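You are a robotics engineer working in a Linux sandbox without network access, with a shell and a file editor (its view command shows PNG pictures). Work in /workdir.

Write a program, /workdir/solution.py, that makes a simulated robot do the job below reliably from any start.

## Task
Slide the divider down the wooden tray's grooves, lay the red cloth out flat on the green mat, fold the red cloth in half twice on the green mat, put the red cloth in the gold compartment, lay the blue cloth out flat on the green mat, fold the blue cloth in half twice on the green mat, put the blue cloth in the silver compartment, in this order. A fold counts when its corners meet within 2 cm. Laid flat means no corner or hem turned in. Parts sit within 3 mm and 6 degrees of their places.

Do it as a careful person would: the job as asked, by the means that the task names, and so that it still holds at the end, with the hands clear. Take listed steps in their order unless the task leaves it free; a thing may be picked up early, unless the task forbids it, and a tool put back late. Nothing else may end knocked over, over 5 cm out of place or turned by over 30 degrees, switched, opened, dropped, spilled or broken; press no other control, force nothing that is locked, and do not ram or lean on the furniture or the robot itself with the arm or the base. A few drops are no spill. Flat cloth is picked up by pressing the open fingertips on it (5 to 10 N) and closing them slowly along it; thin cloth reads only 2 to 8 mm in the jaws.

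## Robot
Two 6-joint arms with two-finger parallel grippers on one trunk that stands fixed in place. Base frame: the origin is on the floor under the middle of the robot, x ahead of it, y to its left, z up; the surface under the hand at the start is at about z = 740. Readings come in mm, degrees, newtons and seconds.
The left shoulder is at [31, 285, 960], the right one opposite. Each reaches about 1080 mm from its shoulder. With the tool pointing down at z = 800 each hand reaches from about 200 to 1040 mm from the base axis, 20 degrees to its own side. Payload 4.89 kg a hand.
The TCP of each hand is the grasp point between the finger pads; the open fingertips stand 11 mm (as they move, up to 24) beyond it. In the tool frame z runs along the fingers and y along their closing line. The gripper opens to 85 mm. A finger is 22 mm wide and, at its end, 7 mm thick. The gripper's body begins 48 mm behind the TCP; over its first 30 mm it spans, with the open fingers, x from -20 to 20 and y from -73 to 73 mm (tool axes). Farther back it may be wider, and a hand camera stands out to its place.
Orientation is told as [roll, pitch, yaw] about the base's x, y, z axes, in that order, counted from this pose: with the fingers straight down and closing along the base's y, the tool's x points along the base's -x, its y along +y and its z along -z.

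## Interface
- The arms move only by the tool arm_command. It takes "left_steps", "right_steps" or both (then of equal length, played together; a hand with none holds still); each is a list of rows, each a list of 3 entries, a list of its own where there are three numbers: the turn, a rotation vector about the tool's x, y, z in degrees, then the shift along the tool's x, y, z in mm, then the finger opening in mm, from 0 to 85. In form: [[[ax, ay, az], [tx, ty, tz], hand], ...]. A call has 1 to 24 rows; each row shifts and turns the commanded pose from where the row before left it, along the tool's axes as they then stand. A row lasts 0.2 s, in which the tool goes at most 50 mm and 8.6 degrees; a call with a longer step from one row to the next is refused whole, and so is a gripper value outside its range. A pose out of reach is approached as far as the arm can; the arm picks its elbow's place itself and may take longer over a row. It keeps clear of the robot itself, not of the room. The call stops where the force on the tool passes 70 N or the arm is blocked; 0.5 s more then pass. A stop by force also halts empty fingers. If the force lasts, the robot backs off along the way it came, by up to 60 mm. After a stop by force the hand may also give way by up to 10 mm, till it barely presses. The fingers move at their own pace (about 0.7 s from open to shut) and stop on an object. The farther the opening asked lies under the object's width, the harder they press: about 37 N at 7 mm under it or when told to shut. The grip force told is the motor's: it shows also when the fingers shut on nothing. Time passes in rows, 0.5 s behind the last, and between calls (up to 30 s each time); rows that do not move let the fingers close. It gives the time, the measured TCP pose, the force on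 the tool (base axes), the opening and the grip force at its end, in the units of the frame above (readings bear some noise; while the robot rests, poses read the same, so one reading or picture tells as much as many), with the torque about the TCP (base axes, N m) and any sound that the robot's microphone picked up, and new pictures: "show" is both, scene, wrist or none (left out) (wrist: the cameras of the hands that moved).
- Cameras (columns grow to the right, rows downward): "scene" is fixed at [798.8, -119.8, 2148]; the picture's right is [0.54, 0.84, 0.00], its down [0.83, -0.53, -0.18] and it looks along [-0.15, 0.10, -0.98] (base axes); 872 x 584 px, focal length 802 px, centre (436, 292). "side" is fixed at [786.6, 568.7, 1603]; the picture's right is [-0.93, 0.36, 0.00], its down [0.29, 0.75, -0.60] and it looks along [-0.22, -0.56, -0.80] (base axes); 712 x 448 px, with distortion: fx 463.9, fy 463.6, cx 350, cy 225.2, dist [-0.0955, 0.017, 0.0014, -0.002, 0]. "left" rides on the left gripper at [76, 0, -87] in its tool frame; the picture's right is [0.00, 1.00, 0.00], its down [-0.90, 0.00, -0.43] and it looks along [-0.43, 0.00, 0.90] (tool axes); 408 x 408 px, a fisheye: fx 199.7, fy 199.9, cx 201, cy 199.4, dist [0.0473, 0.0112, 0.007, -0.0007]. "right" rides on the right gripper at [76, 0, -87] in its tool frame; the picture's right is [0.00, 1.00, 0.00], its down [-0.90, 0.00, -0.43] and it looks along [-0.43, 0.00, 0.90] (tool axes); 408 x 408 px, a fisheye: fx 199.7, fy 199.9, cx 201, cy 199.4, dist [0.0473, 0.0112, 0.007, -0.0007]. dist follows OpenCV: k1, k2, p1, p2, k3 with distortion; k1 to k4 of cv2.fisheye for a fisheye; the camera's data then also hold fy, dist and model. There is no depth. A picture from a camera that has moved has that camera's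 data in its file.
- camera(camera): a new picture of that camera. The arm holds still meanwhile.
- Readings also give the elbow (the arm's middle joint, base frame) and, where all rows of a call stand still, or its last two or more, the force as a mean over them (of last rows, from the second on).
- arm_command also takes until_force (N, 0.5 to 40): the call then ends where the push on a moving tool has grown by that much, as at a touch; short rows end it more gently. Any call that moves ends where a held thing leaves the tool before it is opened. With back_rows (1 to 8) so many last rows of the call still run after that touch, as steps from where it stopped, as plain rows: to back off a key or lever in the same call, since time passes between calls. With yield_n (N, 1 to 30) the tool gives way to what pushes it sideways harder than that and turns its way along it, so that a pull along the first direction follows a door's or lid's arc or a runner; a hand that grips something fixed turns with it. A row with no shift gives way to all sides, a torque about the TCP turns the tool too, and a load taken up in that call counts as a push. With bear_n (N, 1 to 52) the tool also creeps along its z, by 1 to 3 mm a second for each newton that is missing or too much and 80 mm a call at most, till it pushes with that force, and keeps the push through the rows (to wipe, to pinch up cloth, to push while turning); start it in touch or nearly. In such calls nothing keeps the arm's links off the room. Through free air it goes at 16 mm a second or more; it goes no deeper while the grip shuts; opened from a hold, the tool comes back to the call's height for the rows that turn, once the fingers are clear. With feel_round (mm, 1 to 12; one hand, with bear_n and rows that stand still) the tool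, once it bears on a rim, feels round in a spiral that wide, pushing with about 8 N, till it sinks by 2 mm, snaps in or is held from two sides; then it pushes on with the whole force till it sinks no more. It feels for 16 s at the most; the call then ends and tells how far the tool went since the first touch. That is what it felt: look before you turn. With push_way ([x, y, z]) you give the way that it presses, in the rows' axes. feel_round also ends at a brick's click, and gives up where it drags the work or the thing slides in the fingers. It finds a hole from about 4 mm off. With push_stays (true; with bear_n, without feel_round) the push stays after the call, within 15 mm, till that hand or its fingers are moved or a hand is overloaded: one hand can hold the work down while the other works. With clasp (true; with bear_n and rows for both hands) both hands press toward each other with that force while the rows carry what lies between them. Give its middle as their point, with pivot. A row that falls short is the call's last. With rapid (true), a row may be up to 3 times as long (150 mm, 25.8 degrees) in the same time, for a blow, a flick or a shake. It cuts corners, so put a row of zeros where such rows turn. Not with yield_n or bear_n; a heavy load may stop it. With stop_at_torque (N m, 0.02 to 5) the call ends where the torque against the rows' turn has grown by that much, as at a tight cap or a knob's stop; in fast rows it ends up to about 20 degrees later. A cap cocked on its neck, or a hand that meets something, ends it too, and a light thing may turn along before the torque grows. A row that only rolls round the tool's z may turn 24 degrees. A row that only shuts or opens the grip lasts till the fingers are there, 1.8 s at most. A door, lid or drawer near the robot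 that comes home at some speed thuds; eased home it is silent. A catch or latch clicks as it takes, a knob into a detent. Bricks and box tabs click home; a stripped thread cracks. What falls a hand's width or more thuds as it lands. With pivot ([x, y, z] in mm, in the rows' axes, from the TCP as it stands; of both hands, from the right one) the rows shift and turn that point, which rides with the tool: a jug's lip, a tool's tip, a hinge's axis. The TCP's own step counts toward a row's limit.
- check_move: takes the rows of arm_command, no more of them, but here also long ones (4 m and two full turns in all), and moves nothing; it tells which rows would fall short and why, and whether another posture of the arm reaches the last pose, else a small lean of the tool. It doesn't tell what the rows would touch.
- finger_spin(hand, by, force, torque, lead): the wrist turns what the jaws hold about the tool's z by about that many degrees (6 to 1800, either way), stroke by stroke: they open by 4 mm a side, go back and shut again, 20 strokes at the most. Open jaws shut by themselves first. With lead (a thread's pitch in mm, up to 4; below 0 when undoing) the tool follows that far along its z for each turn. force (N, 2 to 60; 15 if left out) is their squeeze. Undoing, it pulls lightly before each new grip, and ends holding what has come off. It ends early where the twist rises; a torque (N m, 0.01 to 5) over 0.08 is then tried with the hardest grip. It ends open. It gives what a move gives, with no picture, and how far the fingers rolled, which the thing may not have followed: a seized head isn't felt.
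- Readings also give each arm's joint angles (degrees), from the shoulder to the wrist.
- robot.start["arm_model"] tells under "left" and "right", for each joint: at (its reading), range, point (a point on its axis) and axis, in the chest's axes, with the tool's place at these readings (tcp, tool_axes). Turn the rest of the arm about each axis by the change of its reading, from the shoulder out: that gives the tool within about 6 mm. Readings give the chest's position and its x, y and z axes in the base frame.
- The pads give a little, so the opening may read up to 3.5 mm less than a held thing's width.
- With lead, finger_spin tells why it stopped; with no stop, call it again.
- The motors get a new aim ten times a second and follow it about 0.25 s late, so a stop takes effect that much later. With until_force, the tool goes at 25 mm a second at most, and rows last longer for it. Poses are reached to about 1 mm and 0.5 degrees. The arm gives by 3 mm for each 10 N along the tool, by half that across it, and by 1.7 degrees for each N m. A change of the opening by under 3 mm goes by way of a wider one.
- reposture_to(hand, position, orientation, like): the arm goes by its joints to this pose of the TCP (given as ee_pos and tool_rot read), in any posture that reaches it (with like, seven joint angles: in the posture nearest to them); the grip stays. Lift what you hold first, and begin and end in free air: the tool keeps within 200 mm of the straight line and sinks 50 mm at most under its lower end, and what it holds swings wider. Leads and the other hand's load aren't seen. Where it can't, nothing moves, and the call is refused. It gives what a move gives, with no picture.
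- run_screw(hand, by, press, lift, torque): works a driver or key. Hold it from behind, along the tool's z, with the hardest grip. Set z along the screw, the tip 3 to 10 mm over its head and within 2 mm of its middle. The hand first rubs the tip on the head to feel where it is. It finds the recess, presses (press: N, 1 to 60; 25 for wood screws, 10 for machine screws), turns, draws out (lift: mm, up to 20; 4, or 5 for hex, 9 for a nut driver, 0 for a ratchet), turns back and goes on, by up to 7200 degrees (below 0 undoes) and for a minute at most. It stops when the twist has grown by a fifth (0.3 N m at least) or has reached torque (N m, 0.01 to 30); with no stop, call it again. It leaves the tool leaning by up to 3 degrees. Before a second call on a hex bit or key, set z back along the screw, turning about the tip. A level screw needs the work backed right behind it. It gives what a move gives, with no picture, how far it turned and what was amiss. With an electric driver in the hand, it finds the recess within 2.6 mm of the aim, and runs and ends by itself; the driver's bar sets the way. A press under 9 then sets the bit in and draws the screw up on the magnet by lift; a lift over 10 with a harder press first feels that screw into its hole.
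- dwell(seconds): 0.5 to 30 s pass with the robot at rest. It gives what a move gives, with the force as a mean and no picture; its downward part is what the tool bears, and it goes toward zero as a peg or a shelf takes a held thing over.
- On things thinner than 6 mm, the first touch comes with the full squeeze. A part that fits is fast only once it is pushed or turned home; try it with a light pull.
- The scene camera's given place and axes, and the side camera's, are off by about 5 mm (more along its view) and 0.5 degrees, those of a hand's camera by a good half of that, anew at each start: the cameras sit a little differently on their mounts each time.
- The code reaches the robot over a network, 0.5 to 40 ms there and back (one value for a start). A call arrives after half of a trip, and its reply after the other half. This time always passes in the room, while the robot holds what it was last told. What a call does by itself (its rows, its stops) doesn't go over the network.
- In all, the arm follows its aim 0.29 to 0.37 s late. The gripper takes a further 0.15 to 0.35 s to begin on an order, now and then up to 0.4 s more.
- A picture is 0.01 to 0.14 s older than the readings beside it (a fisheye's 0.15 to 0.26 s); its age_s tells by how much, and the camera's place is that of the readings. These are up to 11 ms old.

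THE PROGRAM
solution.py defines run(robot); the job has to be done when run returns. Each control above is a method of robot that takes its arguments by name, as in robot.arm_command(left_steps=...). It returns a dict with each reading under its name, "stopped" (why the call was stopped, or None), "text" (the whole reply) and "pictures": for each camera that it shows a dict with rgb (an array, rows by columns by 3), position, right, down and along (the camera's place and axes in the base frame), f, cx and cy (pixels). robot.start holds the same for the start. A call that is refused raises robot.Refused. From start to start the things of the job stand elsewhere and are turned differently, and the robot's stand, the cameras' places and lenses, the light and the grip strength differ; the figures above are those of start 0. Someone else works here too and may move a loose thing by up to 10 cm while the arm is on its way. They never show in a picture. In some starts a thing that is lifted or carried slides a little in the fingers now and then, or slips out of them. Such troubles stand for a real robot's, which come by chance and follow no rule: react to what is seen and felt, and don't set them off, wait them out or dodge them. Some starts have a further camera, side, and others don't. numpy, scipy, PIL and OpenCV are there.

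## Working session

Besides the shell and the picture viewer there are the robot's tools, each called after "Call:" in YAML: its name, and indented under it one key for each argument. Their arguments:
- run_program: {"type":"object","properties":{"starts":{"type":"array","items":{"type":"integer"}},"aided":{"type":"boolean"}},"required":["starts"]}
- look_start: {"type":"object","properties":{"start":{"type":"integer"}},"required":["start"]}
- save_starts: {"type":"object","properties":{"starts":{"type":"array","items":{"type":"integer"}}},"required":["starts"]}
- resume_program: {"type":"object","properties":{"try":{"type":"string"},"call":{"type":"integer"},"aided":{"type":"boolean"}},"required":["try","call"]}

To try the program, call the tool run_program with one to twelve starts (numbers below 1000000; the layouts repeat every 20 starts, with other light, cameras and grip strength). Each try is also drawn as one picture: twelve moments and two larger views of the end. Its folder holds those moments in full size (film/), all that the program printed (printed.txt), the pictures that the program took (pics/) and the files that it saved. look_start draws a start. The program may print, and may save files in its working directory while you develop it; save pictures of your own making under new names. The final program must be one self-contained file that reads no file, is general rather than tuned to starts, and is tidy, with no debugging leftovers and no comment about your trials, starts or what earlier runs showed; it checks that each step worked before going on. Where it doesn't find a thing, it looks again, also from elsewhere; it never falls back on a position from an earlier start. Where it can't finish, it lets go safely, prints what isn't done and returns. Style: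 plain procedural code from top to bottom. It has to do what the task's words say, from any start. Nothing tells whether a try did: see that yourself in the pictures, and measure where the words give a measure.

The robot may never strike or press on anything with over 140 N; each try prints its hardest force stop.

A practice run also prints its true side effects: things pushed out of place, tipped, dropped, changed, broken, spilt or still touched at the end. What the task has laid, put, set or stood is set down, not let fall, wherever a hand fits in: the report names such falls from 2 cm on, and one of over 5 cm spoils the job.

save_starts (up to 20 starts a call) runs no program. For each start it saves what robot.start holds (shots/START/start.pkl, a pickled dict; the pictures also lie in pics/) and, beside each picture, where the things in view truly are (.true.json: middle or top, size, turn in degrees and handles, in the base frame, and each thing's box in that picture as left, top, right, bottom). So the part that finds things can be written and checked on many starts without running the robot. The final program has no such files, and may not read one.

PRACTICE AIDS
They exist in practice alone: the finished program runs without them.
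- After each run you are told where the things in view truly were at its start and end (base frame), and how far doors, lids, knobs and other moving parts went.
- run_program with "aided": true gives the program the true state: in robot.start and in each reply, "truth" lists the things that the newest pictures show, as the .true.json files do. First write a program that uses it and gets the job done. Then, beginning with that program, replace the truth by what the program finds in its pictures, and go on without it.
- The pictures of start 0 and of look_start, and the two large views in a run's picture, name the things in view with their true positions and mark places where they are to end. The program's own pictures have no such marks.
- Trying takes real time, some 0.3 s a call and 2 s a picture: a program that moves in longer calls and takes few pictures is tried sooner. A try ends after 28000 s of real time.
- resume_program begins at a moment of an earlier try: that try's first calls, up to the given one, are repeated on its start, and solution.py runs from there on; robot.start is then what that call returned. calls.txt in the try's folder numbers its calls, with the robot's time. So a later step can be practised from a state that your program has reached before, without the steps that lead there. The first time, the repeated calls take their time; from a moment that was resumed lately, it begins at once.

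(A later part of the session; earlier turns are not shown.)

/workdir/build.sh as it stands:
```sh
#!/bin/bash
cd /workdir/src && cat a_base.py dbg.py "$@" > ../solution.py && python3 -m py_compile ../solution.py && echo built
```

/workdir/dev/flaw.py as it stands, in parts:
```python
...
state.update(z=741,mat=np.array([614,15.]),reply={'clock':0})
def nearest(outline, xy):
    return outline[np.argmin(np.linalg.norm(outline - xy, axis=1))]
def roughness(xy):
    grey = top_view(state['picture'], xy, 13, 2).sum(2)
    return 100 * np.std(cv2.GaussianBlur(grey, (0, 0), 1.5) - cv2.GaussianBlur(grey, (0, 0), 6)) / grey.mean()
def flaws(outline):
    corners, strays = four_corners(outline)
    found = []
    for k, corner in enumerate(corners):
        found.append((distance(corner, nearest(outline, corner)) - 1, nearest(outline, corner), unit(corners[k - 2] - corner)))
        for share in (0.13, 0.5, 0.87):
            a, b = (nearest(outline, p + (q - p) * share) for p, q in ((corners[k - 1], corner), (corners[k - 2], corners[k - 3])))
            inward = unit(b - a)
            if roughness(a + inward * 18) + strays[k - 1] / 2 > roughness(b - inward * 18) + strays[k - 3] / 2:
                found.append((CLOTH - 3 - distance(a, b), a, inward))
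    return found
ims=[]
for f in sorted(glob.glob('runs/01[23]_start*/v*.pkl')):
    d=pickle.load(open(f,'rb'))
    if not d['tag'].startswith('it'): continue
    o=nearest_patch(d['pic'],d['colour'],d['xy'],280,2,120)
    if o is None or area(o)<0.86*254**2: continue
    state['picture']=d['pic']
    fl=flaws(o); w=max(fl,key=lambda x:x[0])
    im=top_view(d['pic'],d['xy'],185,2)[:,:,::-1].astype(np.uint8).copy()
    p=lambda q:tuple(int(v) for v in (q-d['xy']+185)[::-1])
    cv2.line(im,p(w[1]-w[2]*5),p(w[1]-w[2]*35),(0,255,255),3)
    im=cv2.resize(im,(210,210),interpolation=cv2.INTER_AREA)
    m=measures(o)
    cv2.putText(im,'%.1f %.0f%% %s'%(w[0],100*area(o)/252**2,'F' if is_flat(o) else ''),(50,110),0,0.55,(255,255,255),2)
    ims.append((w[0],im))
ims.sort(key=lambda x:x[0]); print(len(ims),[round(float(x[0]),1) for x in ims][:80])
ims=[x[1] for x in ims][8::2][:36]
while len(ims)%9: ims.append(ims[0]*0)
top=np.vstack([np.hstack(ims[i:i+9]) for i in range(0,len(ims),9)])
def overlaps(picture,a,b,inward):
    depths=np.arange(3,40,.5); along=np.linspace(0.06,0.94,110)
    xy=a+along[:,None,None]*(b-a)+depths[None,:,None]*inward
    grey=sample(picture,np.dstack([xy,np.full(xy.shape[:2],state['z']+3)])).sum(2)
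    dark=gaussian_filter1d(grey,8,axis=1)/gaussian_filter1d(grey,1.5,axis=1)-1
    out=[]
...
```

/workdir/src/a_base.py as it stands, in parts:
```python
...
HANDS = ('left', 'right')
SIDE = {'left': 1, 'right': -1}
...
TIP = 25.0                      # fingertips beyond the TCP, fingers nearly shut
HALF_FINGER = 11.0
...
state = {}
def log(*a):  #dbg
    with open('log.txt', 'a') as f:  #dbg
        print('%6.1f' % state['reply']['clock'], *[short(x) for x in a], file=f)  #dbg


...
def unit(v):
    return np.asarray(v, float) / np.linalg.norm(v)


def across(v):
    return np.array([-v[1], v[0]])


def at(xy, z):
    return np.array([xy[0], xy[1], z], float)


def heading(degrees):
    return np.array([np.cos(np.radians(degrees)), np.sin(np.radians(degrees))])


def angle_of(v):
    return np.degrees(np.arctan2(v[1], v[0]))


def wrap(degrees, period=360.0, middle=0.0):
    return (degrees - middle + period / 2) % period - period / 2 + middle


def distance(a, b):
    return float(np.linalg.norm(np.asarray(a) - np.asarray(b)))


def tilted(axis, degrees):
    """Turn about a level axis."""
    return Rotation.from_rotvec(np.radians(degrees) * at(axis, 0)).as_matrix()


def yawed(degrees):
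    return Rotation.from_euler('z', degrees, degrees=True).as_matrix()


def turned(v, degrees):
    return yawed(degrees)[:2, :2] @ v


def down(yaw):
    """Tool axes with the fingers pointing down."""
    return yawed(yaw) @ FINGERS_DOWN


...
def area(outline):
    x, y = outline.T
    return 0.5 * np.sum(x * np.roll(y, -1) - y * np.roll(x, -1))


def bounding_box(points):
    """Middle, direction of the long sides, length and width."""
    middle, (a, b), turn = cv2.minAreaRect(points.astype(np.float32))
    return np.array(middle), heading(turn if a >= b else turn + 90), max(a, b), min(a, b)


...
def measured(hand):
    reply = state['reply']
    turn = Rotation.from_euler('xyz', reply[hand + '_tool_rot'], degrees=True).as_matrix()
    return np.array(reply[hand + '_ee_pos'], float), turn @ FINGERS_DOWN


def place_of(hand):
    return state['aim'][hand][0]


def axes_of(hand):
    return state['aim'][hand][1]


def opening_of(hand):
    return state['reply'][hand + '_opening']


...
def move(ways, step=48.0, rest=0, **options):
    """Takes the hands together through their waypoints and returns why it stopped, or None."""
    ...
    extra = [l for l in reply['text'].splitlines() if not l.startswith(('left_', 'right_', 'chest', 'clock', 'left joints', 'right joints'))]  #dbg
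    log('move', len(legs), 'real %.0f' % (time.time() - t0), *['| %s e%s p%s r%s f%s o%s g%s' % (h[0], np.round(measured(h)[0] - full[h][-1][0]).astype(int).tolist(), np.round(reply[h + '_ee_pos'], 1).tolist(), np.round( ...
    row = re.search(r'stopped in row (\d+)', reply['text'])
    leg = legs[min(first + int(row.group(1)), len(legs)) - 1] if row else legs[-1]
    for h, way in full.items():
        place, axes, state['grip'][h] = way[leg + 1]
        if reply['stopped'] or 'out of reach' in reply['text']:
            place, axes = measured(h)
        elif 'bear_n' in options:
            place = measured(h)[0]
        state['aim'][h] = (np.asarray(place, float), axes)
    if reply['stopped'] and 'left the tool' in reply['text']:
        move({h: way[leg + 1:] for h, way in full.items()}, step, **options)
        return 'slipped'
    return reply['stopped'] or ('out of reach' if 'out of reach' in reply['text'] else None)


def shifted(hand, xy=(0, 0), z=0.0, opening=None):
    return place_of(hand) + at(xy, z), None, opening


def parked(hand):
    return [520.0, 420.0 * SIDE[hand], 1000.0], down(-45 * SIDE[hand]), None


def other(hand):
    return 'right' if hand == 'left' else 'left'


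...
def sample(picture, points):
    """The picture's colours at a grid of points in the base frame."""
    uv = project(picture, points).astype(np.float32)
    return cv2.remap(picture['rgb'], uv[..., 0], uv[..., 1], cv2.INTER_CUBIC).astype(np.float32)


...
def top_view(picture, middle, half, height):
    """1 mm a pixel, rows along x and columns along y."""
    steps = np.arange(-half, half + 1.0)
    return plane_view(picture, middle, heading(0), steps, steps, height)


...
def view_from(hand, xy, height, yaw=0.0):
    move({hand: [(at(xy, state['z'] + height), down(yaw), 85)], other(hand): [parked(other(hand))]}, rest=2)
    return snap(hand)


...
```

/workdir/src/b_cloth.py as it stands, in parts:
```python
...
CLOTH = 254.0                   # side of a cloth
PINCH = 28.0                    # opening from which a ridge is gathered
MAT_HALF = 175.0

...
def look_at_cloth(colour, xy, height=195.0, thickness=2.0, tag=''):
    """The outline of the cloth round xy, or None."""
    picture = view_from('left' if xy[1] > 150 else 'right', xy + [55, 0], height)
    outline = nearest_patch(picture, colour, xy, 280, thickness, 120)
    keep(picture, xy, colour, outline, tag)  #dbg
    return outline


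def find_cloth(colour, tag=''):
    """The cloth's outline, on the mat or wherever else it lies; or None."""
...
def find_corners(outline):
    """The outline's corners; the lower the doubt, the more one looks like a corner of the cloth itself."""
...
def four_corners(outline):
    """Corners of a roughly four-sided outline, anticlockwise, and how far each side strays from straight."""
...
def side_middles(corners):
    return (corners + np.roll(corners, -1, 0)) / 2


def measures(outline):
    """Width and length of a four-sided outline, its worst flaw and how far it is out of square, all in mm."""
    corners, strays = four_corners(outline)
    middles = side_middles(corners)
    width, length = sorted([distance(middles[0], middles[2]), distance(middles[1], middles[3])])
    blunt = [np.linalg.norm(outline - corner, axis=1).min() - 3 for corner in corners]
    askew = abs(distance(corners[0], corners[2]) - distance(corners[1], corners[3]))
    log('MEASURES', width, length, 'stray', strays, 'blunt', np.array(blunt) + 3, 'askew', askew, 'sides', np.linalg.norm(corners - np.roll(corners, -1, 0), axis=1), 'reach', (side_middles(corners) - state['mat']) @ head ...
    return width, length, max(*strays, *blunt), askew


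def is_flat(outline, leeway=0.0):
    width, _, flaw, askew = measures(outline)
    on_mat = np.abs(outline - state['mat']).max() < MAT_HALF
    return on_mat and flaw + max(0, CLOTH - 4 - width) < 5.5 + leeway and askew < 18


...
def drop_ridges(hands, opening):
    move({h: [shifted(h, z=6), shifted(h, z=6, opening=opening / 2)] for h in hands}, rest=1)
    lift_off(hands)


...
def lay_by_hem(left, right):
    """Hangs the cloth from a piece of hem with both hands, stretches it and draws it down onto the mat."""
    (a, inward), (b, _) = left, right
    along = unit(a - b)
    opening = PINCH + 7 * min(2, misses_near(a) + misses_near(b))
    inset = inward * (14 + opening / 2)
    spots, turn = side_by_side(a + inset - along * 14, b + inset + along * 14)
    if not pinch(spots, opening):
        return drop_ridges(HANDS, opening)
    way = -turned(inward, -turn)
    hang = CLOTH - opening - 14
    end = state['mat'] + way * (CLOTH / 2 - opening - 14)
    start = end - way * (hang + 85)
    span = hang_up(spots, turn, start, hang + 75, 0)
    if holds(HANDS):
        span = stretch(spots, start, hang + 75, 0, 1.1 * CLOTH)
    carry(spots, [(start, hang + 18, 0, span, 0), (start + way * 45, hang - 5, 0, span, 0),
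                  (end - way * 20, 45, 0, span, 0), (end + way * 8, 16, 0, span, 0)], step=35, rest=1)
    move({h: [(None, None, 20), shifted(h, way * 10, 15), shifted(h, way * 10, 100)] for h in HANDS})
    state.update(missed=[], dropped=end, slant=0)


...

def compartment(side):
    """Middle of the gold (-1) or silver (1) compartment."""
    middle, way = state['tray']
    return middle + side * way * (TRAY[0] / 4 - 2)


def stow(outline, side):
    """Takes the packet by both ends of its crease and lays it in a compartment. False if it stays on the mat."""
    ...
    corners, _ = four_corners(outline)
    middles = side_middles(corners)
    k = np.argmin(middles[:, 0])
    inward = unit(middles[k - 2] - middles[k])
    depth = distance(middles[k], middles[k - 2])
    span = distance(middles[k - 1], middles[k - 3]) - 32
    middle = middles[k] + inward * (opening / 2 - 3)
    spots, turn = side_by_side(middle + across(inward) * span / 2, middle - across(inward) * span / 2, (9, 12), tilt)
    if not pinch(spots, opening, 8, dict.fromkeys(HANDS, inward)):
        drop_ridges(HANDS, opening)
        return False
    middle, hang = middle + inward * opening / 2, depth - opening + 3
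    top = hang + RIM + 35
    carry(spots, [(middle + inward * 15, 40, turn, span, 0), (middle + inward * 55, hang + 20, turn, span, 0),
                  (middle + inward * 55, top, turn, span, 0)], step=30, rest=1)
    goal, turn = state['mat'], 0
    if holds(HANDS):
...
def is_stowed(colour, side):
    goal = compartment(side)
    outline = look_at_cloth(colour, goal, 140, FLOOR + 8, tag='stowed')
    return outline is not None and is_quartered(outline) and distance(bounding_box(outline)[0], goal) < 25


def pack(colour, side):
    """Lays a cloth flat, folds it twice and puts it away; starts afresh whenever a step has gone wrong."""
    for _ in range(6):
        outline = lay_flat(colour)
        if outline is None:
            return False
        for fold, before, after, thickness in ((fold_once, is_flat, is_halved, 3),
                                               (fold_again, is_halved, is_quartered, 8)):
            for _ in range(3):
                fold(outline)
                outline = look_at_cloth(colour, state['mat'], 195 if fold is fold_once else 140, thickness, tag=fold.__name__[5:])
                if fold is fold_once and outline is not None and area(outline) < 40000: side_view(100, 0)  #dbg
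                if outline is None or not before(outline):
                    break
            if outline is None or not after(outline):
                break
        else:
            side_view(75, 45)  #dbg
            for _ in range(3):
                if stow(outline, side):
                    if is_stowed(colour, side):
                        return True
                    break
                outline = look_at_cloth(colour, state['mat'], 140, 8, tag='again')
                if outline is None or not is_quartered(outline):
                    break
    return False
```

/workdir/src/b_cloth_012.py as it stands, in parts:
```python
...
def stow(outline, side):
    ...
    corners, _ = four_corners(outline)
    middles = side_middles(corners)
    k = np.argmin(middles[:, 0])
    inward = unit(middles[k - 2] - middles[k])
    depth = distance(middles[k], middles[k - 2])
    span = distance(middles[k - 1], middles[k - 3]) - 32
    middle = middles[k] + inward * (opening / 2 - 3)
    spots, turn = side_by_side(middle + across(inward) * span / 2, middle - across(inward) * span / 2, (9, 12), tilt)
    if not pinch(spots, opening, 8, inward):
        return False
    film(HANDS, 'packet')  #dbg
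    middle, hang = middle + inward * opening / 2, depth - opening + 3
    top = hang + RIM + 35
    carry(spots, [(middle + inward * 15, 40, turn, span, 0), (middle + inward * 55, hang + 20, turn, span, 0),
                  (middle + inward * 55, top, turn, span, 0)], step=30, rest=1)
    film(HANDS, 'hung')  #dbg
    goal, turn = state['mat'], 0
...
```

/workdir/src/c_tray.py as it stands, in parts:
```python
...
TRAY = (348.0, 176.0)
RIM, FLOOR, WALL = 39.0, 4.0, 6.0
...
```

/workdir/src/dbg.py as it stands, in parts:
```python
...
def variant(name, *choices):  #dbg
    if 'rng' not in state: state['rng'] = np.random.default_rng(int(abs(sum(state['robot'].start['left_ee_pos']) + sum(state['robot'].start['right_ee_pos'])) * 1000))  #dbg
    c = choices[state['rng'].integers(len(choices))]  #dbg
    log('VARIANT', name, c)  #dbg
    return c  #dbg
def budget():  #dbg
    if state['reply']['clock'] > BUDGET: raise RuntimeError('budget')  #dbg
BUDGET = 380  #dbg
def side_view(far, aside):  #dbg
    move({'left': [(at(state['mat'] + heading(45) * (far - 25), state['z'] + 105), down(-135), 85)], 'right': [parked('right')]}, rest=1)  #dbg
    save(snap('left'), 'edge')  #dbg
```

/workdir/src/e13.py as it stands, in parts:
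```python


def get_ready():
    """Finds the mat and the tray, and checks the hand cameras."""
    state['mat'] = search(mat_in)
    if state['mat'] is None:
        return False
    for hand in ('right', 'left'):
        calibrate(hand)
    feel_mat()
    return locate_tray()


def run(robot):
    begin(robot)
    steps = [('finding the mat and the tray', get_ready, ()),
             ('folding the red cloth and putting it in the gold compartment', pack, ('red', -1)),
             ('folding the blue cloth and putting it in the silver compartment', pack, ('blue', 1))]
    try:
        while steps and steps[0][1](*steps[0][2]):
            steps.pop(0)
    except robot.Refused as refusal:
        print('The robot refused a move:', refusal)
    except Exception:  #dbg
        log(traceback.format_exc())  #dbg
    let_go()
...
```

View /workdir/pics/a.png

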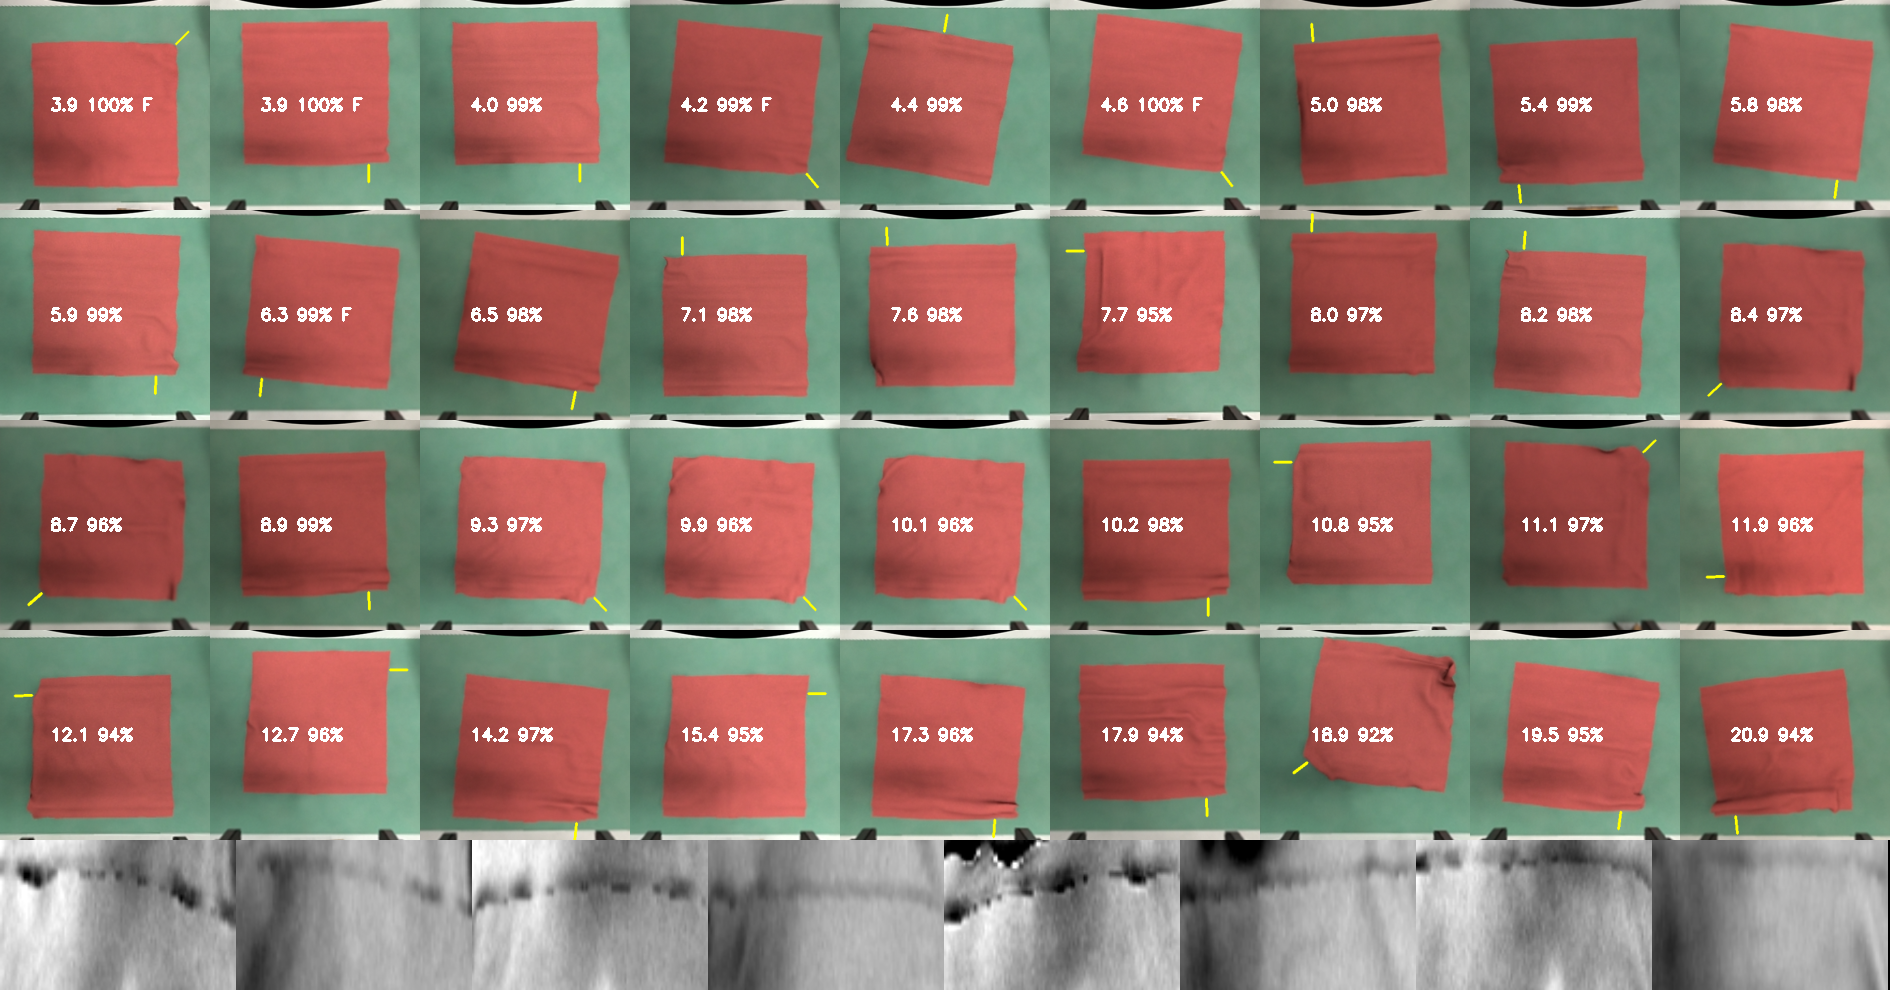

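```bash
cd /workdir; cp src/b_cloth.py src/b_cloth_013.py; python3 - <<'E'
import re
s=open('src/b_cloth_013.py').read()
head=s[:s.index('def is_flat(')]
head=head.replace("    picture = view_from('left' if xy[1] > 150 else 'right', xy + [55, 0], height)\n","    picture = state['picture'] = view_from('left' if xy[1] > 150 else 'right', xy + [55, 0], height)\n")
head=head.replace("MAT_HALF = 175.0","MAT_HALF = np.array([175.0, 195.0])")
head=head.replace(", 'reach', (side_middles(corners) - state['mat']) @ heading(45))",")")
body='''def nearest(outline, xy):
    return outline[np.argmin(np.linalg.norm(outline - xy, axis=1))]


def roughness(xy):
    """How creased the cloth looks round xy."""
    grey = top_view(state['picture'], xy, 13, 2).sum(2)
    return 100 * np.std(cv2.GaussianBlur(grey, (0, 0), 1.5) - cv2.GaussianBlur(grey, (0, 0), 6)) / grey.mean()


def worst_flaw(outline):
    """Where a spread cloth falls shortest of its full square: by how much, the place and the way into the cloth."""
    corners, strays = four_corners(outline)
    flaws = []
    for k, corner in enumerate(corners):
        tip = nearest(outline, corner)
        flaws.append((distance(corner, tip) - 1, tip, unit(corners[k - 2] - corner)))
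    for k in (0, 1):
        for share in (0.13, 0.5, 0.87):
            a, b = (nearest(outline, corners[i] + (corners[j] - corners[i]) * share) for i, j in ((k, k + 1), (k - 1, k - 2)))
            ends = [(a, unit(b - a), strays[k]), (b, unit(a - b), strays[k - 2])]
            place, inward, _ = max(ends, key=lambda end: roughness(end[0] + end[1] * 18) + end[2] / 2
                                   - 2 * sum(distance(end[0] - outline.mean(0), old) < 50 for old in state['wiped']))
            flaws.append((CLOTH - 3 - distance(a, b), place, inward))
    return max(flaws, key=lambda flaw: flaw[0])


def coverage(outline):
    return area(outline) / CLOTH**2


def on_mat(outline):
    return (np.abs(outline - state['mat']) < MAT_HALF).all()


def open_side(outline):
    """Ends of the side of the halved cloth where its hems meet, the left one first, and the way into the cloth."""
    corners, _ = four_corners(outline)
    k = np.argmax(side_middles(corners) @ heading(45))
    a, b = corners[(k + 1) % 4], corners[k]
    return a, b, across(unit(a - b))


def overlaps(outline):
    """How far the upper hem, seen as a dark line, stays behind the lower one at the left and the right end."""
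    a, b, inward = open_side(outline)
    depths, found = np.arange(3, 40, 0.5), []
    for end, along in ((a, unit(b - a)), (b, unit(a - b))):
        xy = end + np.arange(15, 95, 2.0)[:, None, None] * along + depths[:, None] * inward
        grey = sample(state['picture'], np.dstack([xy, np.full(xy.shape[:2], state['z'] + 3)])).sum(2)
        dark = np.clip(gaussian_filter1d(grey, 8, axis=1) / gaussian_filter1d(grey, 1.5, axis=1) - 1, -0.06, 0.06)
        lines = [np.clip(np.linspace(k, k + slope, len(dark)).round().astype(int), 0, len(depths) - 1)
                 for k in range(len(depths)) for slope in range(-12, 13, 3)]
        line = max(lines, key=lambda line: dark[np.arange(len(dark)), line].mean())
        found.append(depths[line[0]])
        log('LINE', depths[line[0]], depths[line[-1]], float(dark[np.arange(len(dark)), line].mean()))  #dbg
    return found


def is_halved(outline):
    width, length, flaw, askew = measures(outline)
    return 116 < width < 136 and 243 < length < 264 and flaw < 12 and askew < 16


def is_quartered(outline):
    width, length, flaw, askew = measures(outline)
    return 108 < width and length < 142 and flaw < 11 and askew < 20


# ---------------------------------------------------------------- gripping cloth

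def tip_pose(xy, height, axes, opening):
    """Waypoint with the fingertips this high over the mat."""
    return at(xy, state['z'] + height) - axes[:, 2] * TIP, axes, opening


def tip_of(hand):
    return (place_of(hand) + axes_of(hand)[:, 2] * TIP)[:2]


def bear(hands, force, **options):
    return move({h: [(None, None, None)] * 2 for h in hands}, bear_n=force, **options)


def lift_off(hands):
    move({h: [shifted(h, z=15), shifted(h, z=100)] for h in hands})


def touch(spots, opening, force):
    """Sets the fingertips down on spots, given as {hand: (xy, axes)}, and presses. True once they all bear."""
    if move({h: [tip_pose(xy - axes[:2, 2] * 60, 110, axes, opening)] for h, (xy, axes) in spots.items()}):
        return False
    if not move({h: [tip_pose(xy, height, axes, opening) for height in (45, 12, 4)] for h, (xy, axes) in spots.items()}):
        for _ in range(4):
            bear(spots, force)
            if min(state['reply'][h + '_wrist_force'][2] for h in spots) > 0.5 * force:
                return True
    lift_off(spots)
    return False


def holds(hands, least=0.8):
    return all(state['grip'][h] == 0 and opening_of(h) > least for h in hands)


def pinch(spots, opening, force=7, pinned=(0, 0)):
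    """Gathers a ridge of cloth between the fingers. The finger on the side of pinned stays where it is."""
    if not touch(spots, opening, force):
        state['missed'] += [xy for xy, _ in spots.values()]
        log('PINCH', 'no touch')  #dbg
        return False
    stages = [*np.linspace(opening, 7, round(opening / 5.5))[1:], 0]
    move({h: [shifted(h, np.multiply(pinned, (opening - stage) / 2), opening=stage) for stage in stages]
          for h in spots}, rest=1, bear_n=force)
    if max(opening_of(h) for h in spots) > 3.2:
        move({h: [shifted(h, z=3)] for h in spots}, rest=3)
    log('PINCH', [opening_of(h) for h in spots])  #dbg
    state['missed'] += [spots[h][0] for h in spots if not holds([h])]
    return holds(spots)


def iron_out(hands, opening, outward=(0, 0), pull=0.0):
    """Lets go of ridges by smoothing them down, then draws the cloth outward by pull."""
    hands = [h for h in hands if state['grip'][h] == 0]
    if hands:
        bear(hands, 4)
        move({h: [shifted(h, np.multiply(outward, stage / 2), opening=stage) for stage in np.linspace(0, opening, 7)[1:]]
              + [shifted(h, np.multiply(outward, opening / 2 + pull))] for h in hands}, step=7, rest=1, bear_n=4)
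        lift_off(hands)


def misses_near(xy):
    return sum(distance(xy, spot) < 40 for spot in state['missed'])


def left_first(a, b):
    return (a, b) if a[1] > b[1] else (b, a)


def side_by_side(a, b, leans=None, tilt=0.0):
    """Spots for both hands, closing across the line from b to a and leaning apart where they are close."""
    along = unit(a - b)
    if leans is None:
        leans = [np.clip((135 - distance(a, b)) / 4, 0, 18)] * 2
    turn = angle_of(along) - 90
    return {h: (xy, tilted(along, tilt) @ tilted(across(along), lean * SIDE[h]) @ down(turn - 90 * SIDE[h]))
            for h, xy, lean in zip(HANDS, (a, b), leans)}, turn


def carry(spots, stations, **options):
    """Moves both hands as a pair. A station is: middle, height, turn of the pair, span, tilt."""
    first_turn = angle_of(spots['left'][0] - spots['right'][0]) - 90
    ways = {h: [] for h in HANDS}
    for middle, height, turn, span, tilt in stations:
        along = heading(90 + turn)
        for h in HANDS:
            axes = tilted(along, tilt) @ yawed(turn - first_turn) @ spots[h][1]
            ways[h].append(tip_pose(middle + SIDE[h] * along * span / 2, height, axes, None))
    return move(ways, **options)


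def slide(a, b, shift, turn=0.0):
    """Presses on two points of the cloth and slides it over the mat."""
    spots, _ = side_by_side(*left_first(a, b))
    if touch(spots, 4, 5):
        arms = {h: place_of(h)[:2] - (a + b) / 2 for h in HANDS}
        move({h: [(place_of(h) + at(shift * part + turned(arm, turn * part) * (1 + part / 80) - arm, 0),
                   yawed(turn * part) @ axes_of(h), None) for part in (1 / 3, 2 / 3, 1)] for h, arm in arms.items()},
             step=9, rest=1, bear_n=5)
        lift_off(HANDS)


# ---------------------------------------------------------------- laying flat

def room_at(xy):
    """Distance from the tray's walls and its divider."""
    middle, way = state['tray']
    x, y = np.abs([(xy - middle) @ way, (xy - middle) @ across(way)])
    beyond = np.array([x, y]) - np.array(TRAY) / 2
    return np.linalg.norm(np.maximum(beyond, 0)) if beyond.max() > 0 else min(x, -beyond.max() - WALL)


def best_grip(outline, corners):
    """Where one hand should take the cloth, and the way into the cloth from there."""
    middle = outline.mean(0)
    grips = [(c['tip'] + c['into'] * (28 + 10 * min(misses_near(c['tip']), 3)), c['into'],
              c['doubt'] - distance(c['tip'], middle) / 60 + 2 * misses_near(c['tip'])) for c in corners]
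    grips += [(point + unit(middle - point) * 28, unit(middle - point), 6 + 2 * misses_near(point))
              for point in outline[::25]]
    return min(grips, key=lambda grip: grip[2] + 5 * max(0, 50 - room_at(grip[0]))
               + 6 * (distance(grip[0], state['dropped']) < 70) + state['dice'].uniform(0, state['tries'] / 2))[:2]


def shake_out(xy, into):
    """Hangs the cloth from one point, shakes it and draws it out across the mat."""
    hand = 'left' if xy[1] > state['mat'][1] else 'right'
    misses = misses_near(xy)
    yaw = wrap(angle_of(into) + 90 * (1 + misses % 2), 180, -30 * SIDE[hand])
    opening = PINCH + 4 + (8 * min(misses, 3) if room_at(xy) > 70 else 0)
    move({hand: [tip_pose(xy, 140, down(yaw), opening)], other(hand): [parked(other(hand))]})
    if not pinch({hand: (xy, down(yaw))}, opening):
        return iron_out([hand], opening)
    way = unit([1, SIDE[hand]])
    turn = wrap(angle_of(-way) - angle_of(into))
    if abs(yaw + turn + 30 * SIDE[hand]) > 130:
        turn -= 180 * np.sign(turn)
    high, start, end = state['mat'] - way * 90, state['mat'] - way * 165, state['mat'] + way * 150
    axes = down(yaw + turn)
    move({hand: [tip_pose(xy, 140, down(yaw), 0), tip_pose((xy + high) / 2, 320, down(yaw + turn / 2), 0),
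                 tip_pose(high, 370, axes, 0)]})
    if holds([hand]):
        move({hand: [shifted(hand, z=40), shifted(hand, z=-30)] * 2 + [shifted(hand)]}, step=150, rapid=True)
    if holds([hand]):
        move({hand: [tip_pose(start, 320, axes, 0), tip_pose(end - way * 30, 26, axes, 0), tip_pose(end, 8, axes, 0)]},
             step=40)
        iron_out([hand], opening + 6)
    state.update(missed=[], dropped=end)


def best_hem(outline, corners):
    """The most promising piece of hem for two hands: its ends, the left one first, and the way into the cloth."""
    best, best_score = None, 0
    for corner in corners:
        for k in (0, 1):
            ends = [(corner['ends'][k], None)]
            ends += [(c['tip'], c) for c in corners if c is not corner and c['doubt'] < 2.5
                     and (c['index'] - corner['index']) * (2 * k - 1) % len(outline) < 1.2 * CLOTH]
            for end, second in ends:
                length = distance(end, corner['tip'])
                if corner['doubt'] > 1.5 + 3 * (coverage(outline) > 0.7) or not 105 < length < 1.05 * CLOTH:
                    continue
                along = unit(end - corner['tip'])
                steep = abs(along[1]) < STEEPEST
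                if along @ corner['ways'][k] < 0.8 or (second and -along @ second['ways'][1 - k] < 0.8):
                    continue
                if (steep and coverage(outline) < 0.5) or min(room_at(end), room_at(corner['tip'])) < 30:
                    continue
                score = (length / 60 - corner['doubt'] + 3 * (coverage(outline) > 0.7) - 1.2 * steep
                         + (0.5 - second['doubt'] + np.clip((length - 200) / 12, 0, 4.2) if second else 0)
                         - 3.5 * (misses_near(end) + misses_near(corner['tip']))
                         + state['dice'].uniform(-1, 1) * state['tries'] / 10)
                if score > best_score:
                    pair = left_first(corner['tip'], end if second else end - along * 6)
                    best, best_score = (*pair, across(along) * (2 * k - 1)), score
    return best


def bring_round(outline, turn):
    """Turns the cloth where it lies and slides it to the middle of the mat."""
    middle, along = outline.mean(0), heading(90 - turn / 2)
    aside = np.abs((outline - middle) @ across(along))
    a, b = (outline[np.argmax((outline - middle) @ way - 2 * aside)] - way * 26 for way in (along, -along))
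    log('ROUND', turn)  #dbg
    if distance(a, b) > 75:
        slide(a, b, state['mat'] - (a + b) / 2 - turned(bounding_box(outline)[0] - (a + b) / 2, turn), turn)


def lay_by_hem(a, b, inward):
    """Hangs the cloth from a hem with both hands and draws it down onto the mat. Returns the way it was drawn."""
    along = unit(a - b)
    opening = PINCH + 7 * min(2, misses_near(a) + misses_near(b))
    inset = inward * (8 + opening / 2)
    spots, turn = side_by_side(a + inset - along * 14, b + inset + along * 14)
    if not pinch(spots, opening):
        return iron_out(HANDS, opening)
    middle, span = (a + b) / 2 + inset, distance(a, b) - 29
    way = -turned(inward, -turn)
    hang = CLOTH - opening - 8
    end = state['mat'] + way * (CLOTH / 2 - opening - 8)
    start = end - way * (hang + 85)
    high = state['mat'] - way * 80
    top = hang + (25 if span > 0.75 * CLOTH else 75)
    carry(spots, [(middle, 40, turn, span, 0), (middle, 110, turn, span, 0),
                  ((middle + high) / 2, top, turn / 2, span, 0), (high, top, 0, span, 0)], rest=1)
    if distance(a, b) < CLOTH - 8 and holds(HANDS):
        carry(spots, [(high, top, 0, 1.1 * CLOTH, 0)], until_force=3)
        span = distance(tip_of('left'), tip_of('right')) - 4
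        log('SPAN', span, 'from', distance(a, b) - 29)  #dbg
    carry(spots, [(start, top, 0, span, 0), (start, hang + 18, 0, span, 0), (start + way * 45, hang - 5, 0, span, 0),
                  (end - way * 20, 45, 0, span, 0), (end + way * 8, 24, 0, span, 0)], step=35, rest=1)
    carry(spots, [(end - way * 8, 6, 0, span, 0)], step=10)
    iron_out(HANDS, opening, way, 26)
    state.update(missed=[], dropped=end)
    return way


def smooth(outline, drawn):
    """Draws the cloth back by the two corners that trailed, which rolls out the hem that led."""
    corners, strays = four_corners(outline)
    k = np.argmin(side_middles(corners) @ drawn)
    a, b = corners[k], corners[(k + 1) % 4]
    along, inward = unit(b - a), across(unit(b - a))
    length = min(45, MAT_HALF[0] - 8 - max(abs(corner[0] - state['mat'][0]) for corner in (a, b)))
    if coverage(outline) < 0.82 or strays[k] > 10 or length < 20:
        return False
    log('SMOOTH', length)  #dbg
    slide(a + inward * 10 + along * 14, b + inward * 10 - along * 14, -inward * length)
    return True


def wipe(outline, short, place, inward):
    """One hand presses lightly inside a flaw and the other pulls the cloth taut; then the first wipes outward."""
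    middle = outline.mean(0)
    inside = min(short, 15) + 22
    start = place + inward * inside
    anchors = [point + unit(middle - point) * 32 for point in outline[::8]]
    anchor = max((xy for xy in anchors if distance(xy, start) > 150 and abs(unit(xy - start)[1]) > STEEPEST),
                 key=lambda xy: unit(xy - start) @ inward)
    way = unit(anchor - start)
    wiper = 'left' if start[1] > anchor[1] else 'right'
    puller = other(wiper)
    pull = variant('pull', 4, 22)
    force = variant('wipe', 2.5, 4)
    log('WIPE', short, place - middle, inward, wiper)  #dbg
    state['wiped'].append(place - middle)
    if touch(side_by_side(*left_first(start, anchor))[0], 12, 4):
        bear([wiper], force, push_stays=True)
        move({puller: [shifted(puller)] * 3 + [shifted(puller, way * pull)]}, step=6, bear_n=12, push_stays=True)
        move({wiper: [shifted(wiper, -way * (inside + short + 14 - pull))]}, step=7, rest=1, bear_n=force)
        lift_off(HANDS)


def lay_flat(colour):
    """Works the cloth until it lies flat on the mat; returns its outline, or None."""
    state.update(missed=[], wiped=[], dropped=np.zeros(2))
    drawn, wipes, has_turned = None, 0, False
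    for state['tries'] in range(40):
        budget()  #dbg
        outline = find_cloth(colour, tag='it%d' % state['tries'])
        if outline is None:
            return None
        flaw = worst_flaw(outline) if coverage(outline) > 0.88 else (99,)
        log('FLAW', flaw[0], coverage(outline))  #dbg
        if flaw[0] < 6.5 + min(0.6 * wipes, 6) and measures(outline)[3] < 22:
            if on_mat(outline):
                return outline
            bring_round(outline, -wrap(angle_of(bounding_box(outline)[1]), 90))
        elif drawn is not None and smooth(outline, drawn):
            drawn = None
        elif flaw[0] < 24 and len(state['wiped']) < 4:
            wipe(outline, *flaw)
            drawn, wipes = None, wipes + 1
        else:
            corners = find_corners(outline)
            hem = best_hem(outline, corners) if distance(outline.mean(0), state['mat']) < 160 else None
            log('HEM', hem)  #dbg
            if hem is None:
                drawn = shake_out(*best_grip(outline, corners))
            elif abs(hem[2][0]) < STEEPEST:
                drawn = bring_round(outline, wrap(45 * np.sign(hem[2][1]) - angle_of(hem[2])))
                continue
            else:
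                drawn = lay_by_hem(*hem)
            state['wiped'] = []
    return None


# ---------------------------------------------------------------- folding and putting away

def fold_over(spots, turn, opening, force, new_turn):
    """Lifts the cloth by the line between the hands so that both halves hang, and lays it down toward the robot."""
    empty = spots
    for more in (0, 6, 12):
        pinch(empty, opening + more, force + more / 6)
        empty = {h: spot for h, spot in spots.items() if not holds([h], 1.3)}
        iron_out(empty, opening + more)
        if not empty:
            break
    else:
        return iron_out(HANDS, opening)
    a, b = spots['left'][0], spots['right'][0]
    middle, span = (a + b) / 2, distance(a, b) - 1
    way = -heading(new_turn)
    hang = (CLOTH - opening) / 2
    end = state['mat'] + way * (CLOTH / 4 - opening / 2)
    start = end - way * (hang + 65)
    top = hang + 20
    carry(spots, [(middle, 40, turn, span, 0), (middle, top, turn, span, 0), (start, top, new_turn, span, 0)],
          step=35, rest=1)
    carry(spots, [(start + way * 35, hang - 3, new_turn, span, -8), (end - way * 30, 25, new_turn, span, -34),
                  (end, 11, new_turn, span, -38)], step=25, rest=1)
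    clear = opening / 2 + 8
    move({h: [(None, None, 14), (None, None, 14), shifted(h, way * clear, 6), shifted(h, way * (clear + 23), 40),
              shifted(h, way * (clear + 23), 110)] for h in HANDS})


def fold_once(outline):
    """Halves the cloth, leaving a narrow strip of the lower layer free for the next grip."""
    stagger = variant('stagger', 7, 12)
    middles = side_middles(four_corners(outline)[0])
    k = np.argmax(middles[:, 1])
    a, b = middles[k], middles[k - 2]
    along = unit(a - b)
    shift = -across(along) * stagger / 2
    spots, turn = side_by_side(a - along * 14 + shift, b + along * 14 + shift)
    fold_over(spots, turn, variant('opening1', 44, 54), 7, 45)


def even_up(outline, behind):
    """Presses on the upper layer's two corners and draws them toward the lower ones."""
    a, b, inward = open_side(outline)
    along = unit(a - b)
    spots, _ = side_by_side(a - along * 18 + inward * (behind[0] + 14), b + along * 18 + inward * (behind[1] + 14))
    if touch(spots, 4, 3):
        move({h: [shifted(h, -inward * (gap - 7))] for h, gap in zip(HANDS, behind)}, step=4, rest=1, bear_n=3)
        lift_off(HANDS)


def fold_again(outline):
    """Halves it again: the left hand takes the lower layer by its free strip, the right hand the crease."""
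    lean, inset = variant('hem', (11, 0), (8, 1))
    stagger = variant('stagger2', 0, 6)
    opening = variant('opening2', 40, 50)
    middles = side_middles(four_corners(outline)[0])
    k = np.argmax(middles @ heading(45))
    along = unit(middles[k] - middles[k - 2])
    middle = (middles[k - 1] + middles[k - 3]) / 2 - across(along) * stagger / 2
    reach = (outline[np.abs((outline - middle) @ across(along)) < opening / 2 + 7] - middle) @ along
    a = middle + along * (np.median(reach[reach > 0]) - inset - HALF_FINGER)
    b = middle + along * (np.median(reach[reach < 0]) + 2 + HALF_FINGER)
    spots, turn = side_by_side(a, b, (lean, 8))
    fold_over(spots, turn, opening, 8, 0)


'''
tail=s[s.index('def compartment('):s.index('def pack(')]
tail=tail.replace("pinch(spots, opening, 8, dict.fromkeys(HANDS, inward))","pinch(spots, opening, 8, inward)").replace("        drop_ridges(HANDS, opening)\n","        iron_out(HANDS, opening, -inward)\n")
tail=tail.replace("outline is not None and is_quartered(outline) and distance","outline is not None and measures(outline)[1] < 150 and distance")
tail+='''def fold_twice(colour, outline):
    """Returns the outline of the packet, or None if a fold has gone wrong."""
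    fold_once(outline)
    for tries in range(3):
        outline = look_at_cloth(colour, state['mat'], 195, 3, tag='once')
        if outline is None or not is_halved(outline):
            return None
        behind = overlaps(outline)
        side_view(100, 0)  #dbg
        if max(behind) < 12 or tries == 2:
            break
        even_up(outline, behind)
    fold_again(outline)
    outline = look_at_cloth(colour, state['mat'], 140, 8, tag='again')
    return outline if outline is not None and is_quartered(outline) else None


def pack(colour, side):
    """Lays a cloth flat, folds it twice and puts it away; starts afresh whenever a step has gone wrong."""
    for _ in range(6):
        outline = lay_flat(colour)
        if outline is None:
            return False
        outline = fold_twice(colour, outline)
        for _ in range(3):
            if outline is None or not is_quartered(outline):
                break
            side_view(75, 45)  #dbg
            if stow(outline, side):
                if is_stowed(colour, side):
                    return True
                break
            outline = look_at_cloth(colour, state['mat'], 140, 8, tag='again')
    return False
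'''
head=head.replace("MAT_HALF = np.array([175.0, 195.0])","MAT_HALF = np.array([175.0, 195.0])\nSTEEPEST = 0.4                  # least share of y in the line between the two hands")
open('src/b_cloth.py','w').write(head+body.replace("drawn, wipes, has_turned = None, 0, False","drawn, wipes = None, 0")+tail)
a=open('src/a_base.py').read()
a=a.replace("""        elif 'bear_n' in options:
            place = measured(h)[0]
        state['aim'][h] = (np.asarray(place, float), axes)
""","""        state['aim'][h] = (np.asarray(place, float), axes)
    if 'bear_n' in options:
        state['aim'] = {h: (measured(h)[0], axes_of(h)) for h in HANDS}
""")
open('src/a_base.py','w').write(a)
E
sed -i 's/^BUDGET = 380/BUDGET = 430/' src/dbg.py
./build.sh c_tray.py b_cloth.py e13.py; R=runs/012_start10; Q=runs/013_start3; python3 mock.py 0 $R/v01.pkl $R/v02.pkl $R/v03.pkl $R/v04.pkl runs/012_start18/v19.pkl runs/012_start9/v05.pkl runs/012_start19/v18.pkl  $R/v17.pkl $Q/v07.pkl $R/v18.pkl $R/v19.pkl $R/v20.pkl | head -70
```

```text
built
Not done: folding the red cloth and putting it in the gold compartment
Not done: folding the blue cloth and putting it in the silver compartment
   2.1 SEARCH mat_in left 0 [614.5, 13.0]
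   5.0 MOUNT right [1.7, -0.7, -4.3]
   7.9 MOUNT left [1.7, -0.7, -4.3]
  13.1 MAT Z 740.6
  16.1 TRAY SCORE 0.9990000128746033
  16.1 SEARCH tray_in left 0 [[612.0, 334.0], [1.0, 0.0]]
  19.2 TRAY [612.8, 331.5] 0.113 [353.7, 178.8]
  19.2 LABELS [5.3, 4.1]
  22.1 LOOK 1 it0 top 800.0
  25.0 SEARCH cloth_in left 0 [549.1, -295.0]
  27.9 LOOK 2 pile area 13024.1 box [141.7, 139.5] mid [541.5, -292.9] top 800.0
  27.9 FLAW 99 0.202
  27.9 HEM None
  34.4 PINCH [1.8]
  48.5 LOOK 3 it1 area 40558.2 box [240.4, 235.7] mid [631.9, 9.6] top 800.0
  48.5 FLAW 99 0.629
  48.5 HEM [[503.1, -1.0], [716.8, -135.4], [0.532, 0.847]]
  56.5 PINCH [1.8, 1.8]
  72.4 LOOK 4 it2 area 60653.0 box [256.9, 254.7] mid [580.8, 6.4] top 800.0
  72.4 FLAW 17.8 0.94
  72.4 SMOOTH 45
  83.4 LOOK 5 it3 area 64224.8 box [261.9, 257.0] mid [627.9, 23.1] top 800.0
  83.4 FLAW 11.1 0.995
  83.4 VARIANT pull 22
  83.4 VARIANT wipe 4
  83.4 WIPE 11.1 [105.8, 130.6] [-0.638, -0.77] left
  97.2 LOOK 6 it4 area 49514.0 box [257.6, 219.3] mid [589.9, 10.7] top 800.0
  97.2 FLAW 99 0.767
  97.2 HEM [[710.2, 108.6], [454.6, 107.1], [0.006, -1.0]]
  97.2 ROUND 44.7
 109.6 LOOK 7 it5 area 62076.8 box [261.9, 254.1] mid [630.6, 5.8] top 800.0
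 109.6 FLAW 8.1 0.962
 109.6 VARIANT pull 22
 109.6 VARIANT wipe 4
 109.6 WIPE 8.1 [-121.4, -110.6] [0.714, 0.7] right
 123.2 LOOK 8 it6 area 65385.7 box [263.1, 257.2] mid [587.1, 26.2] top 800.0
 123.2 FLAW 4.7 1.0
 123.2 MEASURES 254.4 257.4 stray [1.8, 2.2, 2.9, 1.6] blunt [3.2, 3.2, 3.1, 5.7] askew 2.3 sides [262.1, 254.9, 252.7, 254.0]
 123.2 VARIANT stagger 7
 123.2 VARIANT opening1 54
 130.6 PINCH [1.8, 1.8]
 142.4 LOOK 9 once area 34421.4 box [266.4, 134.6] mid [614.7, 22.9] top 800.0
 142.4 MEASURES 132.7 259.7 stray [3.0, 4.5, 1.5, 3.0] blunt [2.7, 3.0, 4.5, 5.3] askew 2.4 sides [257.4, 132.0, 262.0, 133.4]
 142.4 LINE 18.0 15.0 0.035
 142.4 LINE 16.5 16.5 0.034
 156.9 LOOK 10 once area 33400.1 box [264.9, 133.7] mid [611.8, 20.4] top 800.0
 156.9 MEASURES 128.6 260.1 stray [2.8, 2.6, 2.0, 2.5] blunt [4.6, 3.1, 5.6, 1.1] askew 4.7 sides [260.1, 133.0, 260.2, 124.3]
 156.9 LINE 3.0 3.0 0.028
 156.9 LINE 22.5 16.5 0.018
 171.4 LOOK 11 once area 17891.4 box [139.9, 137.3] mid [614.8, 9.3] top 800.0
 171.4 MEASURES 132.8 135.7 stray [0.8, 3.3, 8.3, 4.9] blunt [6.6, 2.2, 4.7, 10.3] askew 0.541 sides [130.5, 137.2, 141.1, 128.6]
 172.5 LOOK 12 it0 top 800.0
 175.4 SEARCH cloth_in left 0 [549.1, -295.0]
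 178.3 LOOK 13 pile area 12144.9 box [144.8, 126.0] mid [542.3, -300.4] top 800.0
 178.3 FLAW 99 0.188
 178.3 HEM None
 184.4 PINCH [1.8]
 198.7 LOOK 14 it1 top 800.0
 201.6 SEARCH cloth_in left 0 [549.1, -295.0]
 204.5 LOOK 15 pile area 12144.9 box [144.8, 126.0] mid [542.3, -300.4] top 800.0
 204.5 FLAW 99 0.188
 204.5 HEM None
 210.6 PINCH [1.8]
 224.9 LOOK 16 it2 top 800.0
 227.8 SEARCH cloth_in left 0 [549.1, -295.0]
 230.7 LOOK 17 pile area 12144.9 box [144.8, 126.0] mid [542.3, -300.4] top 800.0
 230.7 FLAW 99 0.188
 230.7 HEM None
```

```bash
cd /workdir; python3 - <<'E'
s=open('src/b_cloth.py').read()
s=s.replace("""    if holds([hand]):
        move({hand: [tip_pose(start, 320, axes, 0), tip_pose(end - way * 30, 26, axes, 0), tip_pose(end, 8, axes, 0)]},
             step=40)
        iron_out([hand], opening + 6)
""","""    move({hand: [tip_pose(start, 320, axes, 0), tip_pose(end - way * 30, 26, axes, 0), tip_pose(end, 8, axes, 0)]},
         step=40)
    iron_out([hand], opening + 6)
""")
open('src/b_cloth.py','w').write(s)
E
./build.sh c_tray.py b_cloth.py e13.py
```

```text
built
```

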